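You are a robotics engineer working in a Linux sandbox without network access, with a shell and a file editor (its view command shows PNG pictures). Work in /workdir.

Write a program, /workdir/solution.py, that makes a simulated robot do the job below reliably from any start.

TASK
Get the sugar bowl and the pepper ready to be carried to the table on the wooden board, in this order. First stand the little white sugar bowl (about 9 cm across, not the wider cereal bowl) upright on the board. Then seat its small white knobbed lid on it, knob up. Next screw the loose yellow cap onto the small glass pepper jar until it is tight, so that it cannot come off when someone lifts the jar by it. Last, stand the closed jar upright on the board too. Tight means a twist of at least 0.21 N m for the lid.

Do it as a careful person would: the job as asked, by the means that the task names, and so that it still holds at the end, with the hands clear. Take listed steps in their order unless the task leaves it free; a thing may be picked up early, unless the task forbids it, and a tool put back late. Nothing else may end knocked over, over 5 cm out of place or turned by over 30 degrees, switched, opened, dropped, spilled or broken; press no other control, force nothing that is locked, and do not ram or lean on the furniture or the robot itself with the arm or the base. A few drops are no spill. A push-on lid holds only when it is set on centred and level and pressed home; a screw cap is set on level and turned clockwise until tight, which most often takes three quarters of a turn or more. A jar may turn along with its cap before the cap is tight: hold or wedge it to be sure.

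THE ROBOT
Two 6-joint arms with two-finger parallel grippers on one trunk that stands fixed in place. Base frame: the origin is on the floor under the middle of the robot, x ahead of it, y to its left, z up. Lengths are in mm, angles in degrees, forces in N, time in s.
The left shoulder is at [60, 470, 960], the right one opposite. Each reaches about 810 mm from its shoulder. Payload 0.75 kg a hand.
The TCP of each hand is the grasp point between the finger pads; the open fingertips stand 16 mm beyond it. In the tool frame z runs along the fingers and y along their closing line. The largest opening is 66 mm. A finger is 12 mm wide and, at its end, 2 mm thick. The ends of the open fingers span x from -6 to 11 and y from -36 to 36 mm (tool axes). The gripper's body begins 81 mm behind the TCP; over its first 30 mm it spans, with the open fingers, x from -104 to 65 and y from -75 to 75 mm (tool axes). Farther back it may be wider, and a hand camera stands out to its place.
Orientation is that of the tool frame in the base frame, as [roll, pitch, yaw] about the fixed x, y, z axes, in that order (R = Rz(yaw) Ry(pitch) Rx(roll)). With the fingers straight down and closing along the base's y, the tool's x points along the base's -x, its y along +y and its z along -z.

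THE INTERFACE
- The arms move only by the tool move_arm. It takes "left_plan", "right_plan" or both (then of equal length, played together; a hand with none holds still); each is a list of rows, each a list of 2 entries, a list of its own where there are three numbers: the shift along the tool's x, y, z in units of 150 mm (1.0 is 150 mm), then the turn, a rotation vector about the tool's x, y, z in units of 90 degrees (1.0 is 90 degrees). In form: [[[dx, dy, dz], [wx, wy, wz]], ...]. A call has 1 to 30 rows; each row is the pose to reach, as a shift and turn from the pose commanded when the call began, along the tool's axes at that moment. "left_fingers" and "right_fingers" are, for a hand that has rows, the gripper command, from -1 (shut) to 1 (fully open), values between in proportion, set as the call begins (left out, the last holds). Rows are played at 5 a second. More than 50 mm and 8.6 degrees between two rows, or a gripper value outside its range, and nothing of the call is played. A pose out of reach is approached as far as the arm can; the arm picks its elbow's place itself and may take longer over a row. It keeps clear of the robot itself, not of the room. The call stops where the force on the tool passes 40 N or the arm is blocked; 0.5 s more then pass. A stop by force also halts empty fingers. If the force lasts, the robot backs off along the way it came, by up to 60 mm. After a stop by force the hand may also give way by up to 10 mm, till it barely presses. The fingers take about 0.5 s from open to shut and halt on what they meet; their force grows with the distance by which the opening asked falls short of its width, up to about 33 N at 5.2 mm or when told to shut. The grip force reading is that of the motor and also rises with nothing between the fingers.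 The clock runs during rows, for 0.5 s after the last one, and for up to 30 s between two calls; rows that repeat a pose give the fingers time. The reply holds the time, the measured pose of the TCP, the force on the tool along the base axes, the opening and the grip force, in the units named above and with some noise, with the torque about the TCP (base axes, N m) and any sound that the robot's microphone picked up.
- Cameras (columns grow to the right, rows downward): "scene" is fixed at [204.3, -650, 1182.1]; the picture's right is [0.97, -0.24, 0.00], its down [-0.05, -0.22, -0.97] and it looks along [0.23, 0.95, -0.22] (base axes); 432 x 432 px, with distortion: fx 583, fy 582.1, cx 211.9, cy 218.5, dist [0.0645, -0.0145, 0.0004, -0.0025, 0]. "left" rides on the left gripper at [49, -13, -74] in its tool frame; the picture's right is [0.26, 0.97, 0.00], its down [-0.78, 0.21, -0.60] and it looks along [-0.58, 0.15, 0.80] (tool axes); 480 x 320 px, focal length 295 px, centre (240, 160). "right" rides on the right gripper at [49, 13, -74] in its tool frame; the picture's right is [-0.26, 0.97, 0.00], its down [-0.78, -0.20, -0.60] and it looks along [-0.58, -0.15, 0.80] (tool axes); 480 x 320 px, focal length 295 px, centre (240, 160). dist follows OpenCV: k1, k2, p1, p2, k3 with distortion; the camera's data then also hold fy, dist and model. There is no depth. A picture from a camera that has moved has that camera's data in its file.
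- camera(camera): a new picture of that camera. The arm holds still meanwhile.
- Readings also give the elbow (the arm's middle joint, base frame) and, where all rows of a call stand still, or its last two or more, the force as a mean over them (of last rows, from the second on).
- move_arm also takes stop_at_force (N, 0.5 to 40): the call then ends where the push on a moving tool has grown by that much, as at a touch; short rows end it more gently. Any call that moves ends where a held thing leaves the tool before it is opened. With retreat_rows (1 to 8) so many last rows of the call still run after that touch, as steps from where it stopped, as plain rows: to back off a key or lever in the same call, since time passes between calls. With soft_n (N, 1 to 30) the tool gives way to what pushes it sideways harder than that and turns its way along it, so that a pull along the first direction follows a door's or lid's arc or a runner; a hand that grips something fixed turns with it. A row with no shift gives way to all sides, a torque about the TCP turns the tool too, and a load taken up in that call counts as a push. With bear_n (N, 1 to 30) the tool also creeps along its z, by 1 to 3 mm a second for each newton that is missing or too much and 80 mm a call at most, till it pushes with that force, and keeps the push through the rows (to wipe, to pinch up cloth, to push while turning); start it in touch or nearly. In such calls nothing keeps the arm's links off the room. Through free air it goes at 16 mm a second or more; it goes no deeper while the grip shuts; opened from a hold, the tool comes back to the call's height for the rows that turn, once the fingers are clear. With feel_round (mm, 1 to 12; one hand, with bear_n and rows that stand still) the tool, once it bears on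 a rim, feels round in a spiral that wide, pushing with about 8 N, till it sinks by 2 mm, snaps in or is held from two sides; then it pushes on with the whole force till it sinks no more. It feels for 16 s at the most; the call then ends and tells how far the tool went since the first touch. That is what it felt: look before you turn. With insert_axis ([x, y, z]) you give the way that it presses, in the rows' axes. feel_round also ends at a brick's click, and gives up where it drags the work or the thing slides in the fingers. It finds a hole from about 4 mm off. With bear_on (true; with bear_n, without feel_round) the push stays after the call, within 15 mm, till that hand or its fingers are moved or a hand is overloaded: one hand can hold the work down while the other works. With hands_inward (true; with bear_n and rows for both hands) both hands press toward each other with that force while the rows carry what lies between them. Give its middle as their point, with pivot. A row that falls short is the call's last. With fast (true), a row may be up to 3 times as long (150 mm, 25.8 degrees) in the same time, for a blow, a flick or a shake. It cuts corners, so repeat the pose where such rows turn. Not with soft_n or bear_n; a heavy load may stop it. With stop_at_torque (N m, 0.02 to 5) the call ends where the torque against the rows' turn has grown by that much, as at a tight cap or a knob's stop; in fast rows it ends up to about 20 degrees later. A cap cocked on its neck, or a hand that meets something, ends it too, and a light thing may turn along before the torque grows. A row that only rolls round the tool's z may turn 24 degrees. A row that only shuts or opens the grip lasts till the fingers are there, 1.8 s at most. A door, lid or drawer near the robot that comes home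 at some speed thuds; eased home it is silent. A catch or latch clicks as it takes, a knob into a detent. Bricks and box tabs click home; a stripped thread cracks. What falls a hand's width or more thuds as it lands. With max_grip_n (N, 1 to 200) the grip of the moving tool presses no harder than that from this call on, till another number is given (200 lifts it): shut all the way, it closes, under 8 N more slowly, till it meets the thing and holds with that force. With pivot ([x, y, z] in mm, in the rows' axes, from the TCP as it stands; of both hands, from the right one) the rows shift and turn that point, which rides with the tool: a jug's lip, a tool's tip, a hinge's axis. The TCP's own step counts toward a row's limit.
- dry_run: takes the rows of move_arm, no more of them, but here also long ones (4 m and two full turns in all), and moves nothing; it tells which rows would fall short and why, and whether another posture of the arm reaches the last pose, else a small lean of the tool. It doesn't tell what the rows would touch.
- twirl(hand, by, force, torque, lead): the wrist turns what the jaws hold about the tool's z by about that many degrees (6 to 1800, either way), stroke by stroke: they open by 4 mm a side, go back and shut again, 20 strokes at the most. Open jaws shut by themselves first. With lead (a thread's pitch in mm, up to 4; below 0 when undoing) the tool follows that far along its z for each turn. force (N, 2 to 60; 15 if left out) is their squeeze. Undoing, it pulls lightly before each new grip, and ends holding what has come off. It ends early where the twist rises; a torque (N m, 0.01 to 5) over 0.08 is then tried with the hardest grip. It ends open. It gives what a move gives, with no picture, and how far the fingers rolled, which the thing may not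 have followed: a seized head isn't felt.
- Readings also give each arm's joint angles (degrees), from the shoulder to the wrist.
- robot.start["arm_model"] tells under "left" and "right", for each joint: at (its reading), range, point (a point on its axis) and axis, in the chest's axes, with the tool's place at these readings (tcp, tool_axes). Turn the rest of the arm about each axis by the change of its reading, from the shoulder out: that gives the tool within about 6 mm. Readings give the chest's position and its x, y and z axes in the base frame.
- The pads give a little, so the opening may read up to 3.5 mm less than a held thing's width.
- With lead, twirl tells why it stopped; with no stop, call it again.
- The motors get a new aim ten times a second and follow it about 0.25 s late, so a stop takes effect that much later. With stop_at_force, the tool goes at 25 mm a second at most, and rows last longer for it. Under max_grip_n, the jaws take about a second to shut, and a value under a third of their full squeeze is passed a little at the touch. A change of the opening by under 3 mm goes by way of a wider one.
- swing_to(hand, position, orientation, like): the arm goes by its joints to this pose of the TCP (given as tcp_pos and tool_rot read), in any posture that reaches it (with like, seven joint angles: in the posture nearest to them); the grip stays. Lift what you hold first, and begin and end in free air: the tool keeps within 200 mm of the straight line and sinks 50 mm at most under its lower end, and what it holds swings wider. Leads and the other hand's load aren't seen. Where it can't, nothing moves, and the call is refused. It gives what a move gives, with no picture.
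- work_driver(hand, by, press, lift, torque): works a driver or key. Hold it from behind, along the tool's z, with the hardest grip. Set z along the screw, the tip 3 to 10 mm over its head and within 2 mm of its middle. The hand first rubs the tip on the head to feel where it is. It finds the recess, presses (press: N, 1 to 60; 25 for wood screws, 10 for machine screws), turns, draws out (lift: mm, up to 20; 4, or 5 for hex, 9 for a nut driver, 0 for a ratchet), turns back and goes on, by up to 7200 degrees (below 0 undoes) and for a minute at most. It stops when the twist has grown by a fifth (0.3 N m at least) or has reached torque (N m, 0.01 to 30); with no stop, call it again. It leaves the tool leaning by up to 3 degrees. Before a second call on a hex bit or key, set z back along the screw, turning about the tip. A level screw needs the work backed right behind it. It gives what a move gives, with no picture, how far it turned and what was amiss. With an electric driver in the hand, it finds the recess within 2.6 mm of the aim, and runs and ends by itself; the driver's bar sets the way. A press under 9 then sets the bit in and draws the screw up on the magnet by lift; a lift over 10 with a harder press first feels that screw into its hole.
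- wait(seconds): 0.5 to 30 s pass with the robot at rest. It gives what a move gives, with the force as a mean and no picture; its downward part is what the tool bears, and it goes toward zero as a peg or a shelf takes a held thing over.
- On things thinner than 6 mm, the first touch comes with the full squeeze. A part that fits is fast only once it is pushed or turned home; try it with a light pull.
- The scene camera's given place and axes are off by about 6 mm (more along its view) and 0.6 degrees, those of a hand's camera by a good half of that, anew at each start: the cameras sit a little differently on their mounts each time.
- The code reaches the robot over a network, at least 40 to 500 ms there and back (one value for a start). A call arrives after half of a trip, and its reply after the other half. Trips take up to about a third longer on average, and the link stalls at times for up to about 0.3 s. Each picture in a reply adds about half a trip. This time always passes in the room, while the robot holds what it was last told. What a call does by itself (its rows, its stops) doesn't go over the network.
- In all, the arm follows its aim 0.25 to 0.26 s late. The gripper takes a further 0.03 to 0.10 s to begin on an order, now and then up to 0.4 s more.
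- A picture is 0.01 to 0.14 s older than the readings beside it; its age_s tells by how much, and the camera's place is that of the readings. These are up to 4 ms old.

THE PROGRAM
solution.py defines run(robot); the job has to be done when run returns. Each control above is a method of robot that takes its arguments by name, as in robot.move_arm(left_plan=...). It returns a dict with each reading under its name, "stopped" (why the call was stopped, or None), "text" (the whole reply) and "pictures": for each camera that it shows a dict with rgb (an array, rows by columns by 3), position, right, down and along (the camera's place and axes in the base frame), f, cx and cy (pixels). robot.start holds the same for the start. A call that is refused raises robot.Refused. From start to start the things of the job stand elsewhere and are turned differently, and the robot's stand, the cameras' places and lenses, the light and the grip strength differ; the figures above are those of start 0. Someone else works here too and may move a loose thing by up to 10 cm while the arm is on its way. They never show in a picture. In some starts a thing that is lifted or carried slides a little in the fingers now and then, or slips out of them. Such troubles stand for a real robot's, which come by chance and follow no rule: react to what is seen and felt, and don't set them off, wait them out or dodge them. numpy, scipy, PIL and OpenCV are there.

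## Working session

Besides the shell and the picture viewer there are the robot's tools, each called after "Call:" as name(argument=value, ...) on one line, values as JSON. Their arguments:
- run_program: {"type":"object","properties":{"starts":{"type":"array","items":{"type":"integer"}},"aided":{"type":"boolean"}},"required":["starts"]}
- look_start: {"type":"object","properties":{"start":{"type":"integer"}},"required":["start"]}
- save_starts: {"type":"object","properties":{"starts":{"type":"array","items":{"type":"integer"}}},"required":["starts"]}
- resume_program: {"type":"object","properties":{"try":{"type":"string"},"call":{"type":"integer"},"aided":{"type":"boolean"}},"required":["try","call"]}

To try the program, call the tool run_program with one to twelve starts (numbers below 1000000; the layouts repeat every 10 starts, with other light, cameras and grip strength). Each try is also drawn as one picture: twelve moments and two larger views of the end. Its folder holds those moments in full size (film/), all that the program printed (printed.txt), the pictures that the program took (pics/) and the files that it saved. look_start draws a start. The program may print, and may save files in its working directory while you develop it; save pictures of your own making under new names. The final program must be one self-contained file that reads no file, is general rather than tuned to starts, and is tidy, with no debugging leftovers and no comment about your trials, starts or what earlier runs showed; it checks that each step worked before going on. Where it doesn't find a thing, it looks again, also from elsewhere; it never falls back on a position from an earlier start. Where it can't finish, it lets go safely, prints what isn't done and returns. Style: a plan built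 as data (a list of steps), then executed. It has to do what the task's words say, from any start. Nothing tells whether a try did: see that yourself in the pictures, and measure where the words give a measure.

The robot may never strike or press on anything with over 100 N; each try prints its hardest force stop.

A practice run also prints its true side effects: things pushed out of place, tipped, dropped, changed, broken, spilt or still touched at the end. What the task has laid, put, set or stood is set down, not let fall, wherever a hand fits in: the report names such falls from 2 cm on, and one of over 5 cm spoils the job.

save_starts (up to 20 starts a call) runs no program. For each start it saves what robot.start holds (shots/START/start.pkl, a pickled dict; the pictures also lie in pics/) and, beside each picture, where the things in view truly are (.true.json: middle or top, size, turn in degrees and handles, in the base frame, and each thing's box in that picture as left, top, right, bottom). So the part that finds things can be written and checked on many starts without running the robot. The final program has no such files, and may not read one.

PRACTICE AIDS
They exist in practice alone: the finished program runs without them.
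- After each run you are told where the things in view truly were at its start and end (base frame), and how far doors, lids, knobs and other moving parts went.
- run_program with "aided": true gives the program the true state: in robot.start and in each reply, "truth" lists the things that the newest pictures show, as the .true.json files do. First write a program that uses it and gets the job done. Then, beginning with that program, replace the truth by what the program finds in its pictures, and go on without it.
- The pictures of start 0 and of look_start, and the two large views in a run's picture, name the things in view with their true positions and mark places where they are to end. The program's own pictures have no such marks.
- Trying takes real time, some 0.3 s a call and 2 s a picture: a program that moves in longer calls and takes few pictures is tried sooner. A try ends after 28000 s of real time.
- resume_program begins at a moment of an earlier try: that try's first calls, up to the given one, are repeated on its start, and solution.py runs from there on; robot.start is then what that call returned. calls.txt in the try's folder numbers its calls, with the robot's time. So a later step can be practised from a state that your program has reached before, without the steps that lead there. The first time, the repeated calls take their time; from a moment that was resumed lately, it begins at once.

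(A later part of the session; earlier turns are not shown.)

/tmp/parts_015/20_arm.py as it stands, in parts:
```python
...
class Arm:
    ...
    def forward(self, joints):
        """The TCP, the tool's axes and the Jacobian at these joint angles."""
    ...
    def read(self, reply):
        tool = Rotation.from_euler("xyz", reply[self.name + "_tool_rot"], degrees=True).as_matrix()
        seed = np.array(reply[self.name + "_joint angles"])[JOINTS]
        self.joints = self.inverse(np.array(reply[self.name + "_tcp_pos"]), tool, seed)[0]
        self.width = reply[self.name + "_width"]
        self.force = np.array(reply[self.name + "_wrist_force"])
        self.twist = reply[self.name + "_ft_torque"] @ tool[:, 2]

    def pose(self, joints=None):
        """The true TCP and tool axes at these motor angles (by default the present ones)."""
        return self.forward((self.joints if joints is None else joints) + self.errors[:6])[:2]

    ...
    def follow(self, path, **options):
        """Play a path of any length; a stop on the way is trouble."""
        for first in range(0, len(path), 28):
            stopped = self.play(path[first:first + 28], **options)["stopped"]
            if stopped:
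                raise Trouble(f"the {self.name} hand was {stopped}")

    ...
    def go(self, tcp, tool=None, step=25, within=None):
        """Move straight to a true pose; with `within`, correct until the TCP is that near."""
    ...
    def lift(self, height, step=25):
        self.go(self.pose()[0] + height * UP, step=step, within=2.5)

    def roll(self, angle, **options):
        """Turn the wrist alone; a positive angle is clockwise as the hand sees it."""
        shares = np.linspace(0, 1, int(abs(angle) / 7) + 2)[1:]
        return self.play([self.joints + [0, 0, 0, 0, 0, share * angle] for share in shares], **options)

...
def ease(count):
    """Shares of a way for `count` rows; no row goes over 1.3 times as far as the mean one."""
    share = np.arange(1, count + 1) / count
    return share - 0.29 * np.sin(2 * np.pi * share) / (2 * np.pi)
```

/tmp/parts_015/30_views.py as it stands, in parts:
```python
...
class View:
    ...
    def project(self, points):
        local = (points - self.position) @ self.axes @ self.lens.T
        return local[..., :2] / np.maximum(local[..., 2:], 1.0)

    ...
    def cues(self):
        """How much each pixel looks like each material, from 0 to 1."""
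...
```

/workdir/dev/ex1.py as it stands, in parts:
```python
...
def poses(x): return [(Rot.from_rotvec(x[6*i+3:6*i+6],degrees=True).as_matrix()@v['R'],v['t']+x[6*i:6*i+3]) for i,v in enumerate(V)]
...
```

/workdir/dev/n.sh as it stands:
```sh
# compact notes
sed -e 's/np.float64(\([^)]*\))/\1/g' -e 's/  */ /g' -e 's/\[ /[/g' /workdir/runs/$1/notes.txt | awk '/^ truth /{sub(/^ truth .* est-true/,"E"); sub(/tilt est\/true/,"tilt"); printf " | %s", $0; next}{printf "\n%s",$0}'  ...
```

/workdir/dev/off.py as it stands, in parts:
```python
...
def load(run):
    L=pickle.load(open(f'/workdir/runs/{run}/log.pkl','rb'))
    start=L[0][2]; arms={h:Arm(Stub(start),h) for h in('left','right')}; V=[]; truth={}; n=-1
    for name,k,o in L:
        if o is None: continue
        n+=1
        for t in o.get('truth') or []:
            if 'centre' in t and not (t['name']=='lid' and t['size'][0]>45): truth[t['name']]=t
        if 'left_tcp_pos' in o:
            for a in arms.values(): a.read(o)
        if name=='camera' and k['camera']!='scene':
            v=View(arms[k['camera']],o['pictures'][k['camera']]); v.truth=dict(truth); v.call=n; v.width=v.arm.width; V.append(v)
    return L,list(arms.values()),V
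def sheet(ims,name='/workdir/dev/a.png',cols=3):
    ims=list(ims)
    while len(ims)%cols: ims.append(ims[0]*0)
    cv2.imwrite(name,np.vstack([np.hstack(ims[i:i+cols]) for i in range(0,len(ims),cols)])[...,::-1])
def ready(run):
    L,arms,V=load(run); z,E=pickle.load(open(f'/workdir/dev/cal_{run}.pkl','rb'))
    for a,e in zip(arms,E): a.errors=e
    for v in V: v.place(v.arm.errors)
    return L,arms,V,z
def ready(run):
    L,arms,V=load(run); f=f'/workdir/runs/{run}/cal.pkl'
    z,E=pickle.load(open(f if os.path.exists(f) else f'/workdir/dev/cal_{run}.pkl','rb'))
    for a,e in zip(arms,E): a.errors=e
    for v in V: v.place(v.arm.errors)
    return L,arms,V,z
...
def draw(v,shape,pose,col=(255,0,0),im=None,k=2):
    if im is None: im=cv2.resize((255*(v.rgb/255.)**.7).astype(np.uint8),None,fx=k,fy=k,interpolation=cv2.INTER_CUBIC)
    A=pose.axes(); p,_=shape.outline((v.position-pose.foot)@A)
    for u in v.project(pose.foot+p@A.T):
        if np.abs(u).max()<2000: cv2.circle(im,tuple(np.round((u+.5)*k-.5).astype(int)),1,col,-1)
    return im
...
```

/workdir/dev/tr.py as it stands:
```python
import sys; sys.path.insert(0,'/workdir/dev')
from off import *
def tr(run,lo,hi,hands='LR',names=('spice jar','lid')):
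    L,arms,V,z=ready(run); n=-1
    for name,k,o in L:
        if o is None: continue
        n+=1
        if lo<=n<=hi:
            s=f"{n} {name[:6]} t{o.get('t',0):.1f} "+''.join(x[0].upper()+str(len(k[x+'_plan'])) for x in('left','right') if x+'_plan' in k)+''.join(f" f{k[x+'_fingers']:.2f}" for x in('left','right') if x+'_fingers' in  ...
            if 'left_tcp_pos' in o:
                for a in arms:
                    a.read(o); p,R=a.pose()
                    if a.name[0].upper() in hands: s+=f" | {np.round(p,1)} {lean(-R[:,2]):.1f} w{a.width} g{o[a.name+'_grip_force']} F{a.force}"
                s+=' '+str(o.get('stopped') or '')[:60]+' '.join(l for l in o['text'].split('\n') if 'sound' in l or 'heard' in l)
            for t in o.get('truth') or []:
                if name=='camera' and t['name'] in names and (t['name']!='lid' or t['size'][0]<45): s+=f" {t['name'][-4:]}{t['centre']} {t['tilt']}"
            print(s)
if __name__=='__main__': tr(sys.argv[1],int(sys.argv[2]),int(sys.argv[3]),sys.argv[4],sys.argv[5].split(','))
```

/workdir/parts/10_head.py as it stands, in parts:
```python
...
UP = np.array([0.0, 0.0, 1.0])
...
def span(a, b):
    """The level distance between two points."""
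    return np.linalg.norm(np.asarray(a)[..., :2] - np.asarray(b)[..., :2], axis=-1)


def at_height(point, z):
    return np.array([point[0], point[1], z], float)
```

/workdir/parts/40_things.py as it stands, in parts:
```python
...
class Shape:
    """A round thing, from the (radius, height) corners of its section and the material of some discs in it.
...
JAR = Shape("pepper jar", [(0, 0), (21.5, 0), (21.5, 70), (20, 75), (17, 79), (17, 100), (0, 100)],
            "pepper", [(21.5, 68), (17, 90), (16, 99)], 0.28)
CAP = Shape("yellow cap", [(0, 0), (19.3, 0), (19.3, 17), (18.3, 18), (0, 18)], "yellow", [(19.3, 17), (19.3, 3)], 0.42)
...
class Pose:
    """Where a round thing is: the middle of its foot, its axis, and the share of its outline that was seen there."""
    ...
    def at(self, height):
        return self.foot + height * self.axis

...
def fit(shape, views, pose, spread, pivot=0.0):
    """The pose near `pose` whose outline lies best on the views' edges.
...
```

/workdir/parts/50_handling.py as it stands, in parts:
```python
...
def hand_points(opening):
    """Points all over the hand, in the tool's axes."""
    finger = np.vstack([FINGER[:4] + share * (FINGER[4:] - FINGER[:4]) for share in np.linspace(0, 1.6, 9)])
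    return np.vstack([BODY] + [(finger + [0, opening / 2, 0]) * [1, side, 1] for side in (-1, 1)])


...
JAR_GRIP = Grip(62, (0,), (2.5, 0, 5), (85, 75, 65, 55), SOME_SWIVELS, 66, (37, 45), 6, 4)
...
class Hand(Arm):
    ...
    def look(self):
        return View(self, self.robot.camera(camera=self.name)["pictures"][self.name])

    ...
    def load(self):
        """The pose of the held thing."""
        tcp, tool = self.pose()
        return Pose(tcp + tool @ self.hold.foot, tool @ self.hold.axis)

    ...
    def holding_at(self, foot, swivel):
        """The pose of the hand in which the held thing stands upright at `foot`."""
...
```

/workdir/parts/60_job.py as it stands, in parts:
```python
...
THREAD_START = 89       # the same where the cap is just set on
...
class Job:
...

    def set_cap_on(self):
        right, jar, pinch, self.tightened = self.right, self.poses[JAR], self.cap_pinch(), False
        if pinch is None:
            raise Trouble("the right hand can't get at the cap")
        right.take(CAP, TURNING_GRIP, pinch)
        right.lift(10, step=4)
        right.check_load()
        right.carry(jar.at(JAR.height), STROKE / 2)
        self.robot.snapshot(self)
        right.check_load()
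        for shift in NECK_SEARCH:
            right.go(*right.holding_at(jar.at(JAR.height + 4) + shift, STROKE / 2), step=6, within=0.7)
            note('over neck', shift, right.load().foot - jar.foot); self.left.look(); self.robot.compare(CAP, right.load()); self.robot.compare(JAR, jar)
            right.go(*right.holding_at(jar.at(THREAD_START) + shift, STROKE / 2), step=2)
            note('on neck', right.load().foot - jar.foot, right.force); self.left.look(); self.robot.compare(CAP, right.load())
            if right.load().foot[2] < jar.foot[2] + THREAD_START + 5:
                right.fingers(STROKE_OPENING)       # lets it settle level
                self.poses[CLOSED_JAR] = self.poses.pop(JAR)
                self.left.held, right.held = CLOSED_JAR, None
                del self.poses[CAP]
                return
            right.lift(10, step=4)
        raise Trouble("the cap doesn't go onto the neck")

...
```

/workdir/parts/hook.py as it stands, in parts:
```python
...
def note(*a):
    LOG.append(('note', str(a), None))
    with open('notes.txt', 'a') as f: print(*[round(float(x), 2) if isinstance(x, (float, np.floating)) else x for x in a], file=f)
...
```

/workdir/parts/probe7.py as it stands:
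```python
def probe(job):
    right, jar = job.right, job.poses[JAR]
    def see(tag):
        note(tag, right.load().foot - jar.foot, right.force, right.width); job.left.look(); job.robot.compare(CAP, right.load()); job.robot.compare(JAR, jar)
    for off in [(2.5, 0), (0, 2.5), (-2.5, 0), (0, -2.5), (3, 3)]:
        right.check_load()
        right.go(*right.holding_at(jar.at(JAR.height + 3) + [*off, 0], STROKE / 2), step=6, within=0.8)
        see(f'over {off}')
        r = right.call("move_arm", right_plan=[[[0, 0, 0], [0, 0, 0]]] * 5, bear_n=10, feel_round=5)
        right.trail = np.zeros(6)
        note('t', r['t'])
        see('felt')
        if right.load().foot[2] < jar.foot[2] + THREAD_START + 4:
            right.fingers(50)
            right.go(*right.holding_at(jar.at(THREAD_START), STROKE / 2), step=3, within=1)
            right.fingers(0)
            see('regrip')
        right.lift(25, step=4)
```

```bash
cd /workdir && sh dev/n.sh 017_start21 260 | sed -n '/^regrip/,/^stroke/p' | sed 's/ yaw [-0-9.]*//g; s/\.0\b//g' | cut -c1-190; echo; sh dev/n.sh 017_start23 260 | sed -n '/^over neck/,/^refit yellow/p' | sed 's/ yaw [-0-9.]*//g; s/\.0\b//g' | cut -c1-170 | head -14; for s in 20 22 25 26; do sh dev/n.sh 017_start$s 260 | grep -E '^(over|on) neck|^refit pepper' | sed 's/ yaw [-0-9.]*//g; s/\.0\b//g'; done
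```

```text
regrip 40.3 [0.6 -1.7 0. ] [-7.6 16. 8.6]
refit pepper jar 3 shift [-1. -1.1 0. ] axis [0. 0. 57.3] match 0.32 | E [2.7 2.3 0. ] tilt 0 0 true [401, -152, 900]
snapshot 170
 confirm 0.95
take yellow cap [0, -15, 0] shift [-0. 0.7 -0.5] match 0.95 | E [-0.4 0.4 -0.5] tilt 0 0 true [430, -240, 859]
 confirm 0.94
take yellow cap [0, -15, 0] shift [-1. 0.5 -0.3] match 0.94 | E [-1.4 0.2 -0.3] tilt 0 0 true [430, -240, 859]
 at grasp [0.9 0.2 0.1]
 width 37.3 moved by grip [0.7 0.3 -0.8]
 in hand yellow cap shift [0.6 -0. 0.1] axis [0.7 0.4 57.3] match 0.49 width 37.3 | E [-1.3 -0.7 -1.4] tilt 0.8 1 true [429, -240, 867]
 carry cost [160, 137, 130, 123, 117, 110, 117, 123, 130, 137, 143] 21
snapshot 183
 in hand yellow cap shift [-0.4 -0.4 1.4] axis [1.4 -1.1 57.3] match 0.45 width 37.3 | E [0.2 -0.6 0.3] tilt 1.8 1 true [404, -150, 974]
over neck [0. 0. 0.] [0.5 -0.1 103.5] | E [0.2 -0.7 0.5] tilt 0.1 2 true [404, -149, 962] | E [1.7 2.3 0. ] tilt 0 0 true [402, -152, 900]
on neck [2.9 1.3 100.3] [7.6 7.8 22.2] | E [0.4 -0.5 0.3] tilt 1.3 2 true [406, -148, 959]
over neck [2. 0. 0.] [2.4 -0.1 103.4] | E [0.1 -0.7 0.4] tilt 0 1 true [406, -149, 962] | E [1.7 2.3 0. ] tilt 0 0 true [402, -152, 900]
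on neck [2.8 1.3 100.2] [7.8 7.7 21.9] | E [0.3 -0.5 0.2] tilt 1.4 2 true [406, -148, 959]
over neck [-2. 0. 0.] [-1.7 0.3 103.9] | E [-0. -0.4 -0.1] tilt 0.5 1 true [402, -149, 963] | E [0.7 2.3 0. ] tilt 0 0 true [403, -152, 900]
on neck [0. 0.7 100.3] [11.7 12.4 8.8] | E [-0.5 -0.1 -0.7] tilt 1.5 2 true [404, -149, 960]
over neck [1. 1.7 0. ] [1.4 2.2 104.3] | E [0. -0.5 0.3] tilt 0.3 1 true [405, -147, 963] | E [0.7 2.3 0. ] tilt 0 0 true [403, -152, 900]
on neck [1.5 2.8 100.2] [4.2 4.1 17.8] | E [0. -1. 0.2] tilt 1.2 2 true [405, -146, 959]
over neck [-1. -1.7 0. ] [-0.2 -1.6 103.6] | E [-0.6 -0.3 -0.4] tilt 0.2 1 true [404, -151, 963] | E [0.7 2.3 0. ] tilt 0 0 true [403, -152, 900]
on neck [1.4 -0.1 100.2] [4.8 4.6 22.9] | E [-0.1 -1. 0.2] tilt 1.5 2 true [405, -149, 959]
over neck [-1. 1.7 0. ] [-1.5 1.8 103.3] | E [0.1 -0.8 0.3] tilt 0.2 1 true [402, -147, 962] | E [0.7 2.3 0. ] tilt 0 0 true [403, -152, 900]
on neck [0.5 4.3 100.1] [7.2 7.1 21.6] | E [0. -0.6 0.1] tilt 1.3 2 true [404, -145, 959]
over neck [1. -1.7 0. ] [0.4 -2.7 102.9] | E [0.1 -0.4 -0.1] tilt 0.2 1 true [404, -152, 962] | E [-0.3 1.3 0. ] tilt 0 0 true [404, -151, 900]
on neck [2.5 -0.3 99.9] [7. 7.1 20.5] | E [0. -0.1 -0.1] tilt 0.7 2 true [406, -150, 959]
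over neck [3.7 0. 0. ] [3.9 -0. 103.5] | E [-0.4 -0.7 0.5] tilt 0.3 1 true [408, -149, 962] | E [-0.3 1.3 0. ] tilt 0 0 true [404, -151, 900]
on neck [7. 3.2 100. ] [7.3 7.9 20.5] | E [0.5 -0.6 -0. ] tilt 1.2 2 true [410, -146, 959]
over neck [-3.7 0. 0. ] [-3.1 -0.6 104.7] | E [0.5 -0.3 -0.3] tilt 0.1 1 true [400, -150, 964] | E [-0.3 1.3 0. ] tilt 0 0 true [404, -151, 900]
on neck [-1.7 1. 98.7] [7.1 6.9 18.5] | E [-0.1 -0.8 -0.3] tilt 1 4 true [402, -148, 958]
over neck [1.9 3.2 0. ] [2. 3.6 104.6] | E [-0.4 -1. -0.4] tilt 0.3 4 true [406, -145, 964] | E [-0.3 1.3 0. ] tilt 0 0 true [404, -151, 900]
on neck [4.7 6.7 100.2] [7.1 8.1 19.1] | E [0.3 -1.1 0.2] tilt 0.9 4 true [408, -142, 959]
over neck [-1.9 -3.2 0. ] [-1.7 -3. 104.4] | E [-0. -0.7 -0.6] tilt 0.3 4 true [402, -152, 964] | E [-0.3 1.3 0. ] tilt 0 0 true [404, -151, 900]
on neck [-0.8 -2.4 90.5] [6.2 5.2 6.7] | E [-0.2 -1.1 -0.5] tilt 0.4 4 true [403, -151, 950]
grip 37.9 [0.3 0.1 107.9] | E [-0.3 1.3 -3.5] tilt 0 0 true [404, -151, 948]
stroke 37.9 [0.6 0.4 107.7] [6.6 6. 17.3]

over neck [0. 0. 0.] [-0.9 -0.4 101.9] | E [0.8 -0. -1.1] tilt 0.4 1 true [383, -120, 962] | E [0.7 1.3 0. ] tilt 0 0 true [384, -121, 900]
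on neck [-0. 1.7 93.8] [4.4 5.4 14.2] | E [0.7 -1. -2.2] tilt 0.4 13 true [384, -117, 955]
grip 37.2 [-0. -0.2 108. ] | E [1.7 -1.7 -7.5] tilt 0 21 true [383, -118, 952]
stroke 37.2 [0.7 -0. 105.8] [4.3 4.7 15.3]
 call 206 move_arm ['stopped in row 3 (right hand): the torque grew by the amount asked; the commanded pose is now the measured one']
 stopped at 3.86 0.26
 turned 6.19 twist 0.33 [-0.2 0.7 106. ] | E [1.7 -2.7 -4.5] tilt 0 21 true [383, -117, 949] | E [0.7 0.3 0. ] tilt 0 1 true [384, -120, 900]
 back 0.03
grip 37.2 [0.8 -0.4 109.8] | E [-0.3 -0.7 -3.5] tilt 0 1 true [385, -119, 948]
stroke 37.2 [1.3 0.2 109.1] [5.9 6.8 18.3]
 turned 119.73 twist 0.13 [-0.3 0.5 108. ] | E [-0.3 0.3 -1.5] tilt 0 1 true [385, -120, 946] | E [-0.3 -0.7 0. ] tilt 0 1 true [385, -119, 900]
 back 0.06
grip 37.7 [0.2 0.3 109.8] | E [-0.3 0.3 -2.5] tilt 0 1 true [385, -120, 947]
stroke 37.7 [0.3 0.7 109.4] [7.2 5.1 17.7]
refit pepper jar 3 shift [-0. 0.2 0. ] axis [0. 0. 57.3] match 0.45 | E [-1. 0.8 0. ] tilt 0 0 true [384, -118, 900]
over neck [0. 0. 0.] [-0.3 -0.4 103.9] | E [-0.3 -0.6 -1.1] tilt 0.2 0 true [383, -117, 964] | E [-1. 0.8 0. ] tilt 0 0 true [384, -118, 900]
on neck [0.2 -0.3 92.4] [1.6 0.5 6.1] | E [-0.8 -0.4 -0.6] tilt 0.2 0 true [384, -117, 952]
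refit pepper jar 3 shift [0. 0.2 0. ] axis [0. 0. 57.3] match 0.42 | E [-0.4 0. 0. ] tilt 0 0 true [386, -121, 900]
over neck [0. 0. 0.] [0.1 0.1 103.8] | E [-0.3 -1.9 0.8] tilt 0.1 3 true [386, -119, 962] | E [-0.4 0. 0. ] tilt 0 0 true [386, -121, 900]
on neck [-0.4 -1.2 89.7] [7.8 9.2 16.8] | E [0.2 -1.2 0.7] tilt 0.3 1 true [385, -121, 948]
refit pepper jar 3 shift [0.4 -0. 0. ] axis [0. 0. 57.3] match 0.44 | E [-0.6 1. 0. ] tilt 0 1 true [344, -161, 900]
over neck [0. 0. 0.] [-0.5 -0.4 103.5] | E [-0.1 -0.4 -0.5] tilt 0.1 2 true [343, -160, 963] | E [-0.6 1. 0. ] tilt 0 1 true [344, -161, 900]
on neck [0.5 0.6 90.1] [1.3 1.2 5.7] | E [-0.1 -0.3 0.1] tilt 0.1 2 true [344, -159, 949]
refit pepper jar 3 shift [-0.4 -1.4 0. ] axis [0. 0. 57.3] match 0.43 | E [0.6 0.4 0. ] tilt 0 1 true [389, -121, 900]
over neck [0. 0. 0.] [-0.3 0.1 103.7] | E [1.4 -0.5 -0.3] tilt 0.1 3 true [388, -120, 963] | E [-0.4 0.4 0. ] tilt 0 1 true [390, -121, 900]
on neck [0.7 2. 95. ] [2.3 2.3 11.9] | E [1.3 -0.6 -1. ] tilt 0.5 13 true [389, -118, 955]
over neck [2. 0. 0.] [2.1 -0.8 105.6] | E [0.6 -0.4 -0.4] tilt 0.3 13 true [391, -121, 965] | E [-0.4 0.4 0. ] tilt 0 0 true [390, -121, 900]
on neck [2. 0.7 90.3] [6.1 8.1 17.1] | E [1.6 -0.8 -0.7] tilt 0.2 12 true [390, -119, 950]
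```

```bash
cd /workdir && cat > dev/neck.py <<'EOF'
import sys; sys.path.insert(0,'/workdir/dev')
from pres import *
def sets(runs):
  for run in runs:
    L,arms,V,z=ready(run); n=-1; T=open(f'/workdir/runs/{run}/notes.txt').read(); off=np.array([float(x) for x in re.search(r'gauge \[(.*?)\]',T).group(1).split()])
    for name,k,o in L:
        if o is not None: n+=1
        elif str(k).startswith("('refit', 'pepper jar"):
            v=[v for v in V if v.call<=n][-3:]
            yield run,v,at_height(np.array(v[-1].truth['spice jar']['centre'])+off,z),[x.truth['spice jar']['centre'] for x in v]
def crop(v,im,p,k,r=55):
    c=v.project(p)*k; return cv2.getRectSubPix(im,(2*r*k,2*r*k),tuple(map(float,c)))
if __name__=='__main__':
  ims=[]
  for run,vs,foot,tr in sets(['017_start21','017_start20']):
    print(run,tr)
    for v in vs: ims.append(crop(v,draw(v,JAR,Pose(foot,UP),k=5),foot+80*UP,5))
  sheet(ims)
EOF
python3 dev/neck.py
```

```text
017_start21 [[403.0, -151.0, 900.0], [405.0, -150.0, 900.0], [401.0, -152.0, 900.0]]
017_start20 [[384.0, -118.0, 900.0], [384.0, -118.0, 900.0], [384.0, -118.0, 900.0]]
```

View /workdir/dev/a.png

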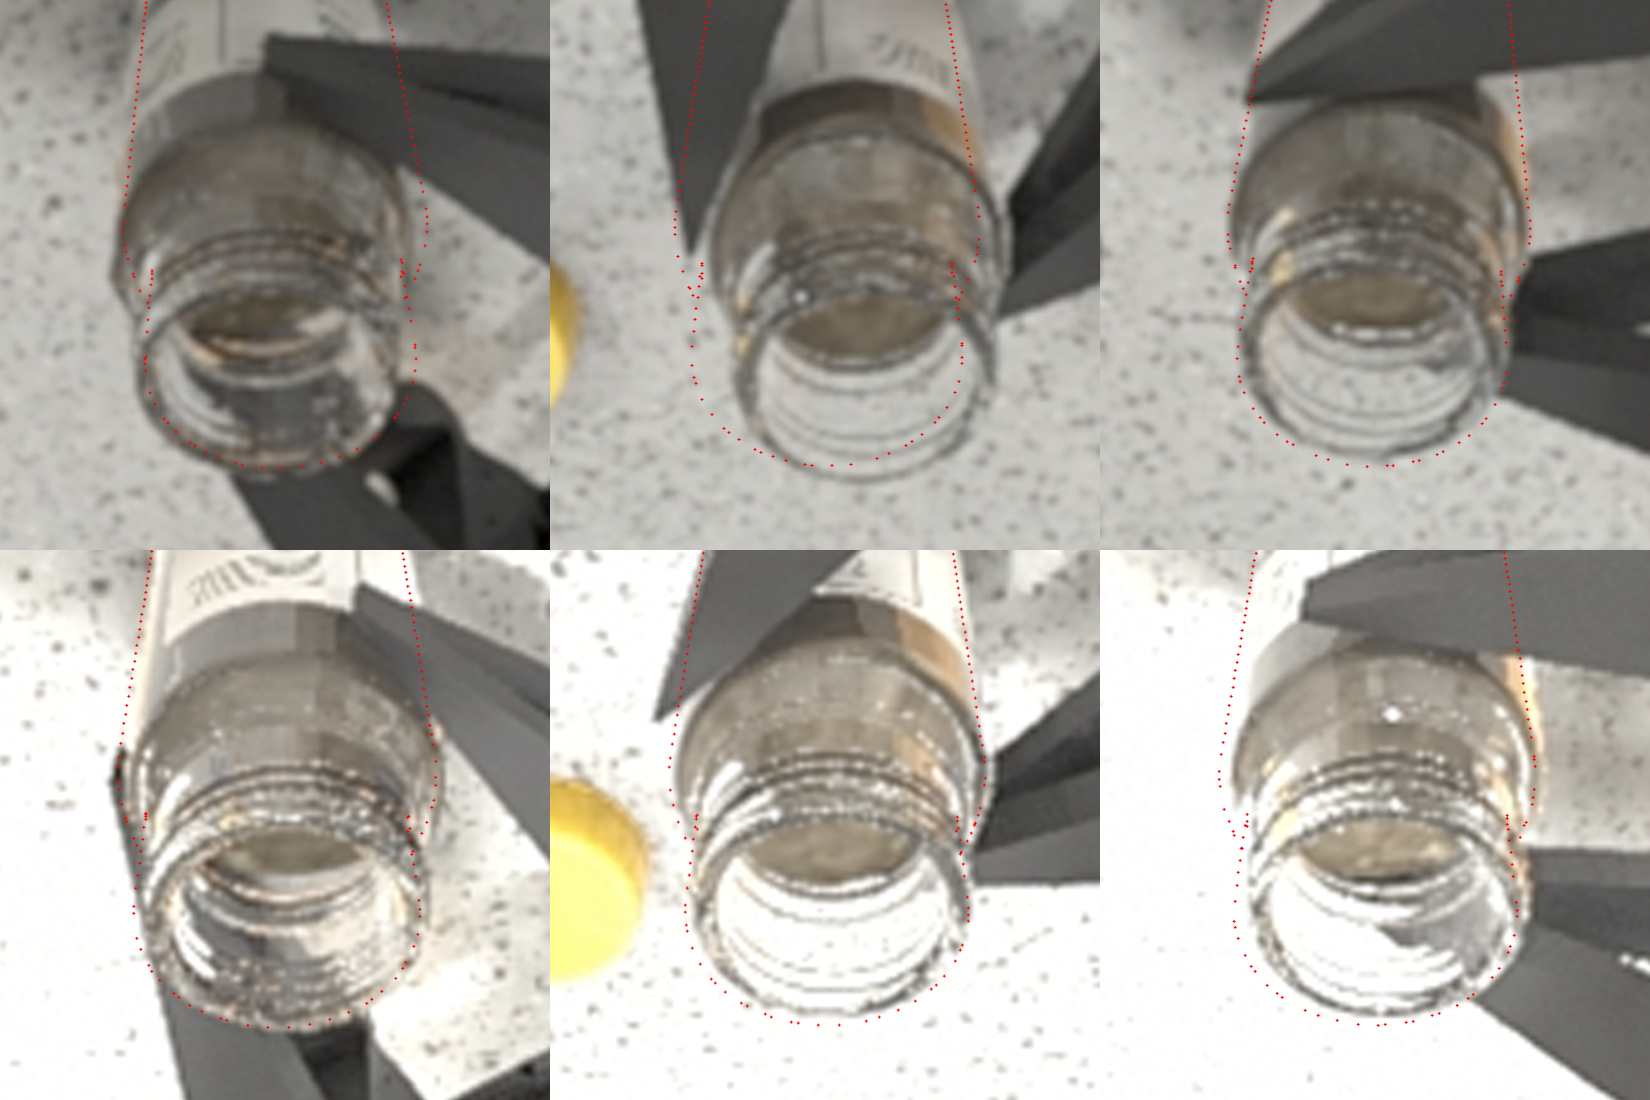

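```bash
cd /workdir && python3 dev/tr.py 017_start21 156 212 L "spice jar" | cut -c1-130
```

```text
156 move_a t345.1 L2 | [ 407.  -146.8  918.6] 84.6 w40.4 g32.6 F[-7.5 12.2  2.5] 
157 move_a t346.2 L2 | [ 408.4 -147.   920.2] 84.7 w40.4 g33.0 F[-7.1 16.8  3.7] 
158 move_a t347.3 L2 | [ 406.9 -148.2  921.1] 84.9 w40.4 g33.1 F[-1.1  0.8  2.2] 
159 move_a t348.5 L2 | [ 406.5 -148.4  921. ] 84.9 w40.4 g33.3 F[1.6 0.2 4.2] 
160 move_a t349.6 L2 | [ 405.8 -147.8  919.8] 85.0 w40.4 g32.7 F[ 3.4 -4.7  2.7] 
161 move_a t351.5 L6 | [ 404.9 -148.   912.6] 84.7 w40.4 g32.3 F[-5.8 12.3  5.7] 
162 move_a t354.2 L5 f0.64 | [ 405.2 -148.   912.7] 84.6 w54.4 g0.0 F[-3.   5.8  0.2] 
163 move_a t356.1 L5 f-1.00 | [ 405.2 -148.   912.8] 84.6 w40.3 g32.6 F[ 1.   0.2 -0.1] 
164 move_a t357.6 L4 | [ 405.1 -149.   912.7] 85.4 w40.3 g32.4 F[-7.6 16.   8.6] 
165 move_a t361.6 R16 | [ 405.4 -149.3  912.7] 85.5 w40.3 g33.2 F[-5.4 12.2  6.8] 
166 camera t0.0   jar[403.0, -151.0, 900.0] 0
167 move_a t366.8 R21 | [ 407.5 -148.6  913.2] 85.7 w40.3 g32.3 F[-2.9  8.9  4.4] 
168 camera t0.0   jar[405.0, -150.0, 900.0] 2
169 move_a t370.2 R12 | [ 402.6 -151.2  912.5] 85.8 w40.5 g32.7 F[-3.8  4.6  4.8] 
170 camera t0.0   jar[401.0, -152.0, 900.0] 0
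171 move_a t372.9 R8 | [ 402.8 -151.2  912.5] 85.8 w40.5 g32.5 F[-3.5  4.   4.8] 
172 move_a t374.8 R6 | [ 402.8 -151.2  912.5] 85.8 w40.5 g32.5 F[-2.4  4.2  4.3] 
173 move_a t375.9 R2 | [ 402.9 -151.2  912.5] 85.8 w40.5 g32.8 F[-2.6  3.6  5.4] 
174 camera t0.0   jar[401.0, -153.0, 900.0] 0
175 move_a t377.6 R3 | [ 402.9 -151.2  912.5] 85.8 w40.5 g32.6 F[-2.6  2.3  4.4] 
176 move_a t379.5 R5 f0.82 | [ 403.  -151.3  912.5] 85.8 w40.5 g32.7 F[-2.1  2.5  4.4] 
177 camera t0.0   jar[401.0, -153.0, 900.0] 0
178 move_a t381.7 R6 | [ 403.1 -151.2  912.5] 85.8 w40.5 g32.7 F[-2.9  1.7  4.5] 
179 move_a t383.6 R5 f-1.00 | [ 403.6 -151.   912.5] 85.8 w40.5 g33.0 F[-0.8  1.8  4. ] 
180 move_a t385.3 R5 | [ 403.6 -151.   912.6] 85.8 w40.5 g32.6 F[-2.1  1.4  5. ] 
181 camera t0.0   jar[401.0, -152.0, 900.0] 0
182 move_a t387.9 R7 | [ 403.6 -151.   912.6] 85.8 w40.5 g32.9 F[-1.8  1.1  4.1] 
183 move_a t394.4 R29 | [ 403.8 -151.1  912.6] 85.8 w40.5 g32.6 F[-1.8  1.4  4.2] 
184 camera t0.0   jar[402.0, -152.0, 900.0] 0
185 move_a t396.2 R4 | [ 403.9 -151.   912.6] 85.8 w40.5 g32.3 F[-1.1 -0.4  3.7] 
186 move_a t397.3 R2 | [ 403.9 -150.9  912.6] 85.8 w40.5 g32.4 F[-0.9  0.4  3.5] 
187 move_a t398.4 R2 | [ 403.9 -150.9  912.6] 85.8 w40.5 g32.6 F[-1.6  1.8  3.5] 
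188 move_a t399.4 R2 | [ 404.  -150.9  912.6] 85.8 w40.5 g32.5 F[-1.9  0.6  4.3] 
189 move_a t400.6 R2 | [ 404.  -151.   912.6] 85.8 w40.5 g32.1 F[-0.8  0.2  3.6] 
190 camera t0.0   jar[402.0, -152.0, 900.0] 0
191 move_a t403.8 R11 | [ 404.4 -150.6  912.3] 85.7 w40.5 g32.6 F[-4.6  9.2  5.6] 
192 camera t0.0   jar[402.0, -152.0, 900.0] 0
193 move_a t405.7 R5 | [ 404.3 -150.8  912.5] 85.8 w40.5 g33.0 F[-4.4  7.4  5.6] 
194 move_a t407.2 R4 | [ 404.4 -150.8  912.5] 85.8 w40.5 g33.4 F[-4.7  6.4  5.4] 
195 move_a t408.5 R3 | [ 404.4 -150.8  912.5] 85.8 w40.5 g32.3 F[-3.8  6.1  4.6] 
196 move_a t409.6 R2 | [ 404.5 -150.9  912.5] 85.8 w40.5 g32.3 F[-2.9  5.7  5.4] 
197 move_a t410.7 R2 | [ 404.5 -150.9  912.5] 85.8 w40.5 g32.3 F[-3.1  5.6  4.7] 
198 move_a t411.9 R2 | [ 404.6 -150.9  912.5] 85.8 w40.5 g32.7 F[-2.9  5.5  4.3] 
199 camera t0.0   jar[402.0, -152.0, 900.0] 0
200 move_a t415.1 R11 | [ 404.8 -150.8  912.4] 85.8 w40.5 g32.3 F[-1.1 -0.2  4.9] 
201 camera t0.0   jar[403.0, -152.0, 900.0] 0
202 move_a t417.1 R5 | [ 404.6 -151.   912.5] 85.9 w40.5 g32.2 F[-0.5 -0.2  4.8] 
203 move_a t418.5 R4 | [ 404.7 -151.   912.5] 85.9 w40.5 g32.8 F[-1.3 -0.9  5.1] 
204 move_a t419.8 R3 | [ 404.6 -151.   912.5] 85.9 w40.5 g32.7 F[0.4 0.5 3.8] 
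205 move_a t420.9 R2 | [ 404.6 -150.9  912.5] 85.9 w40.5 g32.5 F[-0.5 -0.1  3.5] 
206 move_a t422.0 R2 | [ 404.6 -150.9  912.5] 85.9 w40.5 g32.2 F[-0.4  0.3  3.5] 
207 move_a t423.1 R2 | [ 404.7 -150.9  912.5] 85.9 w40.5 g32.4 F[-0.3  0.6  4.7] 
208 move_a t424.2 R2 | [ 404.7 -150.9  912.5] 85.9 w40.5 g32.9 F[-1.2 -1.   4.2] 
209 camera t0.0   jar[403.0, -152.0, 900.0] 0
210 move_a t427.4 R11 | [ 404.9 -150.8  912.5] 85.9 w40.5 g32.0 F[-0.3  0.2  4.4] 
211 camera t0.0   jar[403.0, -152.0, 900.0] 0
212 move_a t429.4 R5 | [ 404.9 -150.9  912.5] 85.9 w40.5 g32.5 F[-0.4  0.7  5.2] 
```

```bash
cd /workdir && cat > dev/gap.py <<'EOF'
import sys; sys.path.insert(0,'/workdir/dev')
from off import *
from scipy.spatial import cKDTree
def pts(a,j):
    p,R=a.pose(j); return p+hand_points(a.width)@R.T
for run in sys.argv[1:]:
    L,arms,V,z=ready(run); n=-1; prev=None; out=[]
    for name,k,o in L:
        if o is None: continue
        n+=1
        if 'left_tcp_pos' not in o: continue
        for a in arms: a.read(o)
        J=[a.joints.copy() for a in arms]
        if prev is not None and 'right_plan' in k and span(arms[0].pose()[0],arms[1].pose()[0])<300:
            best=(1e9,)
            for s in np.linspace(0,1,12):
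                A,B=[pts(a,p+s*(j-p)) for a,p,j in zip(arms,prev,J)]
                d,i=cKDTree(A).query(B); m=d.argmin()
                if d[m]<best[0]: best=(d[m],hand_points(arms[0].width)[i[m]],hand_points(arms[1].width)[m])
            mv=np.linalg.norm(arms[0].pose(J[0])[0]-arms[0].pose(prev[0])[0])
            out.append((n,best,mv))
        prev=J
    for n,b,mv in out:
        if mv>1.3 or b[0]==min(x[1][0] for x in out): print(run,n,'gap %.0f'%b[0],b[1].round(),b[2].round(),'left moved %.1f'%mv)
EOF
python3 dev/gap.py 017_start21 017_start20 017_start22 017_start23 017_start25 017_start26 015_start9 015_start8
```

```text
017_start21 167 gap 4 [-110.    0.  -94.] [13. 44. -8.] left moved 2.3
017_start21 169 gap 4 [-96.   0. -94.] [11. 40.  5.] left moved 5.6
017_start21 309 gap 3 [-17. -24. -20.] [-3. 29. 17.] left moved 0.0
017_start21 310 gap 3 [-17. -24. -20.] [-3. 29. 17.] left moved 0.0
017_start20 186 gap 3 [-17. -24. -20.] [ 8. 29. 17.] left moved 0.0
017_start22 188 gap 5 [-17. -24. -20.] [ 8. 29. 17.] left moved 0.0
017_start23 218 gap 3 [-17. -24. -20.] [ 8. 29. 17.] left moved 0.0
017_start25 148 gap 2 [-17. -24. -20.] [ 8. 29. 17.] left moved 0.0
017_start26 178 gap 3 [-12. -33.  -8.] [ 8. 29. 17.] left moved 0.0
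015_start9 267 gap 7 [-17. -25. -20.] [ 8. 29. 17.] left moved 0.0
015_start9 271 gap 16 [-110.  -12.  -94.] [ 35.  75. -81.] left moved 1.8
015_start9 273 gap 12 [-17.  25. -20.] [-3. 29. 17.] left moved 2.2
015_start8 185 gap 8 [-17. -24. -20.] [ 8. 29. 17.] left moved 0.1
015_start8 196 gap 17 [-12. -23.  -8.] [-3. 21. 17.] left moved 1.8
```

```bash
cd /workdir && python3 - <<'EOF'
exec(open('/dev/stdin').read()) if 0 else None
open('dev/sub.py','w').write('''def sub(f,*pairs):
    f='/workdir/parts/'+f; s=open(f).read()
    for a,b in pairs:
        assert s.count(a)==1,(f,a,s.count(a))
        s=s.replace(a,b)
    open(f,'w').write(s)
''')
import sys; sys.path.insert(0,'dev')
from sub import sub
sub('20_arm.py',('''    def roll(self''','''    def sink(self, depth):
        """Go down a little by the shoulder alone, so that the joints' friction can't lead the tool aside."""
        angle = -depth / self.forward(self.joints)[2][2, 1]
        self.follow([self.joints + [0, share * angle, 0, 0, 0, 0] for share in ease(int(depth / 2.5) + 1)])

    def roll(self'''))
sub('60_job.py',('''    def set_cap_on(self):''','''    def cap_offset(self):
        """How far the held cap is off the jar's neck; each hand's camera tells the part across its own view."""
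        across, offsets = [], []
        for hand in (self.left, self.right):
            view = hand.look()
            cap = fit(CAP, [view], self.right.load(), [2, 2, 1, 3, 3], CAP.height / 2)
            view.clear *= cv2.dilate(view.cues["yellow"], np.ones((5, 5))) < 0.5
            jar = fit(JAR, [view], self.poses[JAR], [2.5, 2.5, 0, 0.7, 0.7], JAR_GRIP.height)
            across.append(np.cross(cap.foot - view.position, UP) / span(cap.foot, view.position))
            offsets.append(across[-1] @ (cap.foot - jar.at(JAR.height)))
            note('  view', hand.name, across[-1], offsets[-1], cap.match, jar.match)
        return np.linalg.lstsq(np.array(across), offsets, rcond=0.3)[0]

    def set_cap_on(self):'''))
EOF
cat > parts/probe7.py <<'EOF'


def probe(job):
    right, jar = job.right, job.poses[JAR]
    T = job.robot.truth
    def true(): return np.array(T['lid']['centre']) - T['spice jar']['centre'], T['lid']['tilt']
    for off in [(0, 0), (3, 0), (0, 3), (-3, 0), (0, -3), (2, 2)]:
        aim = jar.at(JAR.height + 4) + [*off, 0]
        for i in range(4):
            right.go(*right.holding_at(aim, -30), step=6, within=0.7)
            offset = job.cap_offset()
            note('hover', off, right.load().foot - aim, 'offset', offset, 'true', *true())
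            if span(offset, [0, 0]) < 0.9: break
            aim = at_height(right.load().foot - offset, aim[2])
        before = right.load().foot
        right.sink(right.load().foot[2] - jar.foot[2] - THREAD_START + 2)
        job.left.look(); note('SUNK', right.load().foot - before, right.load().foot[2] - jar.foot[2], right.force, 'true', *true())
        right.lift(20, step=4)
EOF
python3 dev/resume.py 017_start21 183 parts/probe7.py
```

```text
(no output)
```

Call:
resume_program(try="017_start21", call=183, aided=true)

```text
start 21: the program ran to its end; ended at 540 s after 141 calls; force stops 0; side effects: spice jar is still touched; spice jar/cap is still touched; picture: runs/018_start21/film.png
truly, at the start (base frame, mm): sugar bowl middle [500.0, -50.0, 882.0], turned 90.0 degrees; chopping board top [435.0, 200.0, 872.0], turned 90.0 degrees; sugar bowl lid middle [348.0, -55.0, 868.0], turned -118.0 degrees; spice jar middle [435.0, -162.0, 900.0], turned -63.0 degrees; lid middle [430.0, -240.0, 859.0], turned 90.0 degrees; wooden board middle [435.0, 200.0, 861.0], turned 90.0 degrees; spoon middle [600.0, -180.0, 859.0], turned 94.0 degrees; kitchen scale tare button middle [624.0, 205.0, 869.0], slid to -0.0 (shut 0.0, open 2.0)
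truly, at the end (base frame, mm): sugar bowl middle [466.0, 254.0, 904.0], turned 123.0 degrees; chopping board top [435.0, 200.0, 872.0], turned 90.0 degrees; sugar bowl lid middle [465.0, 255.0, 948.0], turned -85.0 degrees; spice jar middle [402.0, -151.0, 900.0], turned -49.0 degrees; lid middle [401.0, -151.0, 966.0], turned 88.0 degrees; spoon middle [600.0, -180.0, 859.0], turned 94.0 degrees; cereal bowl middle [640.0, 40.0, 884.0], turned -90.0 degrees; rice cooker heat dial middle [713.0, -180.0, 902.0], turned to 210.0 degrees (shut 210.0, open 0.0); top bench drawer middle [511.0, 79.0, 706.0], slid to 0.0 (shut 0.0, open 400.0); wooden board middle [435.0, 200.0, 861.0], turned 90.0 degrees; mug middle [650.0, -400.0, 897.0], turned 150.0 degrees; kitchen scale tare button middle [624.0, 205.0, 869.0], slid to -0.0 (shut 0.0, open 2.0); rice cooker middle [843.0, -180.0, 945.0], turned -90.0 degrees; rice cooker lid middle [843.0, -180.0, 1065.0], turned -90.0 degrees
truly, parts that move: kitchen scale tare button slides from 0 (shut) to 2 (open) mm: -0 at the start, -0 to -0 on the way, -0 at the end; top bench drawer slides from 0 (shut) to 400 (open) mm: 0 at the start, 0 to 0 on the way, 0 at the end; rice cooker heat dial turns from 210 (shut) to 0 (open) degrees: 210 at the start, 210 to 210 on the way, 210 at the end; middle bench drawer slides from 0 (shut) to 400 (open) mm: 0 at the start, 0 to 0 on the way, 0 at the end; toaster cancel button slides from 0 (shut) to 2 (open) mm: -0 at the start, -0 to -0 on the way, -0 at the end
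```

```bash
cd /workdir && sh dev/n.sh 018_start21 200 | sed 's/\.0\b//g' | awk '/^ view/{printf "%s %s/%s/%s ",$2,$(NF-2),$(NF-1),$NF; next}{print}'
```

```text
left -3.21/0.46/0.31 right -2.72/0.46/0.35 hover (0, 0) [-0.2 0.4 -0.3] offset [1.7 2.8 0. ] true [2. 3. 64.] 1
left -0.09/0.42/0.21 right 0.89/0.44/0.33 hover (0, 0) [0.4 -0. 0.3] offset [1.2 -0.9 0. ] true [1. -1. 65.] 1
left -0.56/0.55/0.29 right -1.99/0.4/0.33 hover (0, 0) [0.3 0.4 0.7] offset [-1.6 1.9 0. ] true [0. 1. 65.] 1
left -0.32/0.44/0.25 right 1.29/0.44/0.3 hover (0, 0) [0.7 0.3 0.4] offset [2.1 -1.3 0. ] true [2. -1. 64.] 1
SUNK [-2.6 0.8 -16.8] 87.6 [-7.5 -6. 0.8] true [0. 0. 48.] 1
left -5.1/0.4/0.21 right -2.2/0.47/0.44 hover (3, 0) [-0.9 0.4 -1.5] offset [5.6 2.3 0. ] true [4. 2. 63.] 2
left 1.1/0.53/0.23 right 0.37/0.39/0.31 hover (3, 0) [-0.4 -0.2 -0.4] offset [-1.2 -0.4 0. ] true [-2. 0. 64.] 2
left 0.31/0.54/0.16 right 0.3/0.41/0.36 hover (3, 0) [-0.5 -0.1 -0.3] offset [-0.1 -0.3 0. ] true [-1. 0. 64.] 2
SUNK [0.4 0.1 -15.9] 87.79 [-9.1 -7.6 0. ] true [0. 1. 48.] 1
left -4.19/0.53/0.25 right -3.99/0.46/0.35 hover (0, 3) [-0.3 0.1 0.3] offset [1.5 4. 0. ] true [1. 5. 65.] 2
left 0.28/0.49/0.36 right 1.21/0.42/0.37 hover (0, 3) [0.5 -0.5 -0.6] offset [1.1 -1.2 0. ] true [0. 0. 63.] 2
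left 0.65/0.53/0.26 right 0.03/0.39/0.38 hover (0, 3) [-0.4 -0.5 -0.4] offset [-1. -0.1 0. ] true [-2. 1. 64.] 2
left -0.17/0.55/0.31 right -0.81/0.42/0.33 hover (0, 3) [-0.4 0.5 -0.4] offset [-0.7 0.8 0. ] true [-1. 2. 64.] 2
SUNK [1.8 2.3 -4.2] 99.36 [-7.4 -5.9 11.4] true [1. 3. 59.] 1
left 0.3/0.54/0.25 right -2.22/0.44/0.31 hover (-3, 0) [0.6 0.2 -0.2] offset [-3.2 2.1 0. ] true [-1. 1. 64.] 2
left 0.35/0.46/0.3 right 0.5/0.45/0.34 hover (-3, 0) [0. 0.1 -0. ] offset [0.1 -0.5 0. ] true [2. -1. 64.] 2
SUNK [1.5 0.4 -5.1] 98.85 [-13.1 -11.2 6.8] true [4. -1. 59.] 1
left 0.66/0.47/0.34 right 0.93/0.44/0.35 hover (0, -3) [-1.2 0.6 1.4] offset [0.1 -0.9 0. ] true [0. -1. 66.] 1
left 0.68/0.53/0.4 right 0.82/0.42/0.36 hover (0, -3) [-0.4 0.2 0.2] offset [-0.1 -0.8 0. ] true [-1. 0. 64.] 1
SUNK [-0.8 0.2 -16.4] 87.79 [-10.8 -8. 1.1] true [-1. 0. 48.] 1
left -5.5/0.4/0.41 right -2.8/0.49/0.34 hover (2, 2) [0.2 0.6 0.3] offset [5.4 2.9 0. ] true [3. 4. 65.] 3
left 0.44/0.53/0.39 right -0.29/0.41/0.39 hover (2, 2) [-0. 0.2 -0. ] offset [-1. 0.3 0. ] true [-2. 1. 64.] 3
left 0.09/0.59/0.36 right -0.01/0.41/0.38 hover (2, 2) [-0.4 -0.3 -0.3] offset [-0.1 0. 0. ] true [-1. 0. 64.] 3
SUNK [-0.5 -0.6 -16.1] 87.6 [-2.4 -2.2 5.5] true [0. 0. 48.] 1
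real {'move_arm': 279, 'camera': 52} total 758.32 cpu 4.05
```

```bash
cd /workdir && cat > dev/lat.py <<'EOF'
import sys; sys.path.insert(0,'/workdir/dev')
from off import *
import copy
D=[]
for run,base in [('018_start21','017_start21'),('016_start4','015_start4')]+[(r,r) for r in ['015_start4','015_start7','015_start8','015_start9','017_start20','017_start21','017_start22','017_start23','017_start25','017_start26']]:
    L,arms,V,z=ready(run)
    S=pickle.load(open(f'/workdir/runs/{base}/snaps.pkl','rb')); off=list(S.values())[-1]['offset']
    for v in V:
        c,j=v.truth.get('lid'),v.truth.get('spice jar')
        if not c or not j or not 961<=c['centre'][2]<977 or j['centre'][2]>905 or span(c['centre'],j['centre'])>7 or c['tilt']>5 or v.call<2: continue
        D.append((run,v,np.array(c['centre'])+off,np.array(j['centre'])+off,z))
def mk(neck,body=21.5,lo=0):
    return Shape("pepper jar", [(0, lo), (body, lo), (body, 70), (body-1.5, 75), (neck, 79), (neck, 100), (0, 100)],"pepper",[],0)
def test(tag,J,mask,js,cs):
    rng=np.random.default_rng(0); R={}
    for run,v,c,j,z in D:
        v=copy.copy(v); v.__dict__.pop('clear',None)
        cap=fit(CAP,[v],Pose(c-9*UP+rng.normal(size=3),UP),cs,9)
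        if mask: v.clear=v.clear*(cv2.dilate(v.cues['yellow'],np.ones((5,5)))<0.5)
        jar=fit(J,[v],Pose(at_height(j+1.5*rng.normal(size=3),z),UP),js,62)
        a=np.cross(cap.foot-v.position,UP); a/=np.linalg.norm(a)
        R.setdefault(v.arm.name,[]).append((a@(cap.at(9)-jar.at(100))-a@(c-j),jar.match))
    print(tag,' '.join(f"{k} n{len(r)} mean {np.mean(r,0)[0]:.2f} sd {np.std(r,0)[0]:.2f} max {np.abs(r)[:,0].max():.1f} m {np.mean(r,0)[1]:.2f} |" for k,r in sorted(R.items())))
if __name__=='__main__':
  for neck in (17,16.2):
    for mask in (0,1):
        for js in ([2.5,2.5,0,.7,.7],[2.5,2.5,2,0,0]):
            test(f'{neck} mask{mask} {js}',mk(neck),mask,js,[2,2,1,3,3])
EOF
python3 dev/lat.py
```

```text
17 mask0 [2.5, 2.5, 0, 0.7, 0.7] left n44 mean 0.05 sd 0.61 max 1.8 m 0.51 | right n33 mean -0.32 sd 0.78 max 2.0 m 0.37 |
17 mask0 [2.5, 2.5, 2, 0, 0] left n44 mean 0.02 sd 0.65 max 1.5 m 0.51 | right n33 mean -0.14 sd 1.13 max 2.6 m 0.35 |
17 mask1 [2.5, 2.5, 0, 0.7, 0.7] left n44 mean -0.11 sd 0.67 max 1.7 m 0.39 | right n33 mean -0.41 sd 0.81 max 1.7 m 0.47 |
17 mask1 [2.5, 2.5, 2, 0, 0] left n44 mean -0.03 sd 0.70 max 1.6 m 0.41 | right n33 mean -0.41 sd 1.29 max 2.9 m 0.42 |
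16.2 mask0 [2.5, 2.5, 0, 0.7, 0.7] left n44 mean -0.07 sd 0.78 max 1.5 m 0.41 | right n33 mean -0.55 sd 0.98 max 2.2 m 0.38 |
16.2 mask0 [2.5, 2.5, 2, 0, 0] left n44 mean -0.03 sd 0.73 max 1.9 m 0.37 | right n33 mean -0.44 sd 1.36 max 2.9 m 0.36 |
16.2 mask1 [2.5, 2.5, 0, 0.7, 0.7] left n44 mean -0.41 sd 1.54 max 8.5 m 0.38 | right n33 mean -0.54 sd 0.82 max 2.3 m 0.47 |
16.2 mask1 [2.5, 2.5, 2, 0, 0] left n44 mean -0.15 sd 1.43 max 8.3 m 0.33 | right n33 mean -0.46 sd 1.34 max 2.9 m 0.42 |
```

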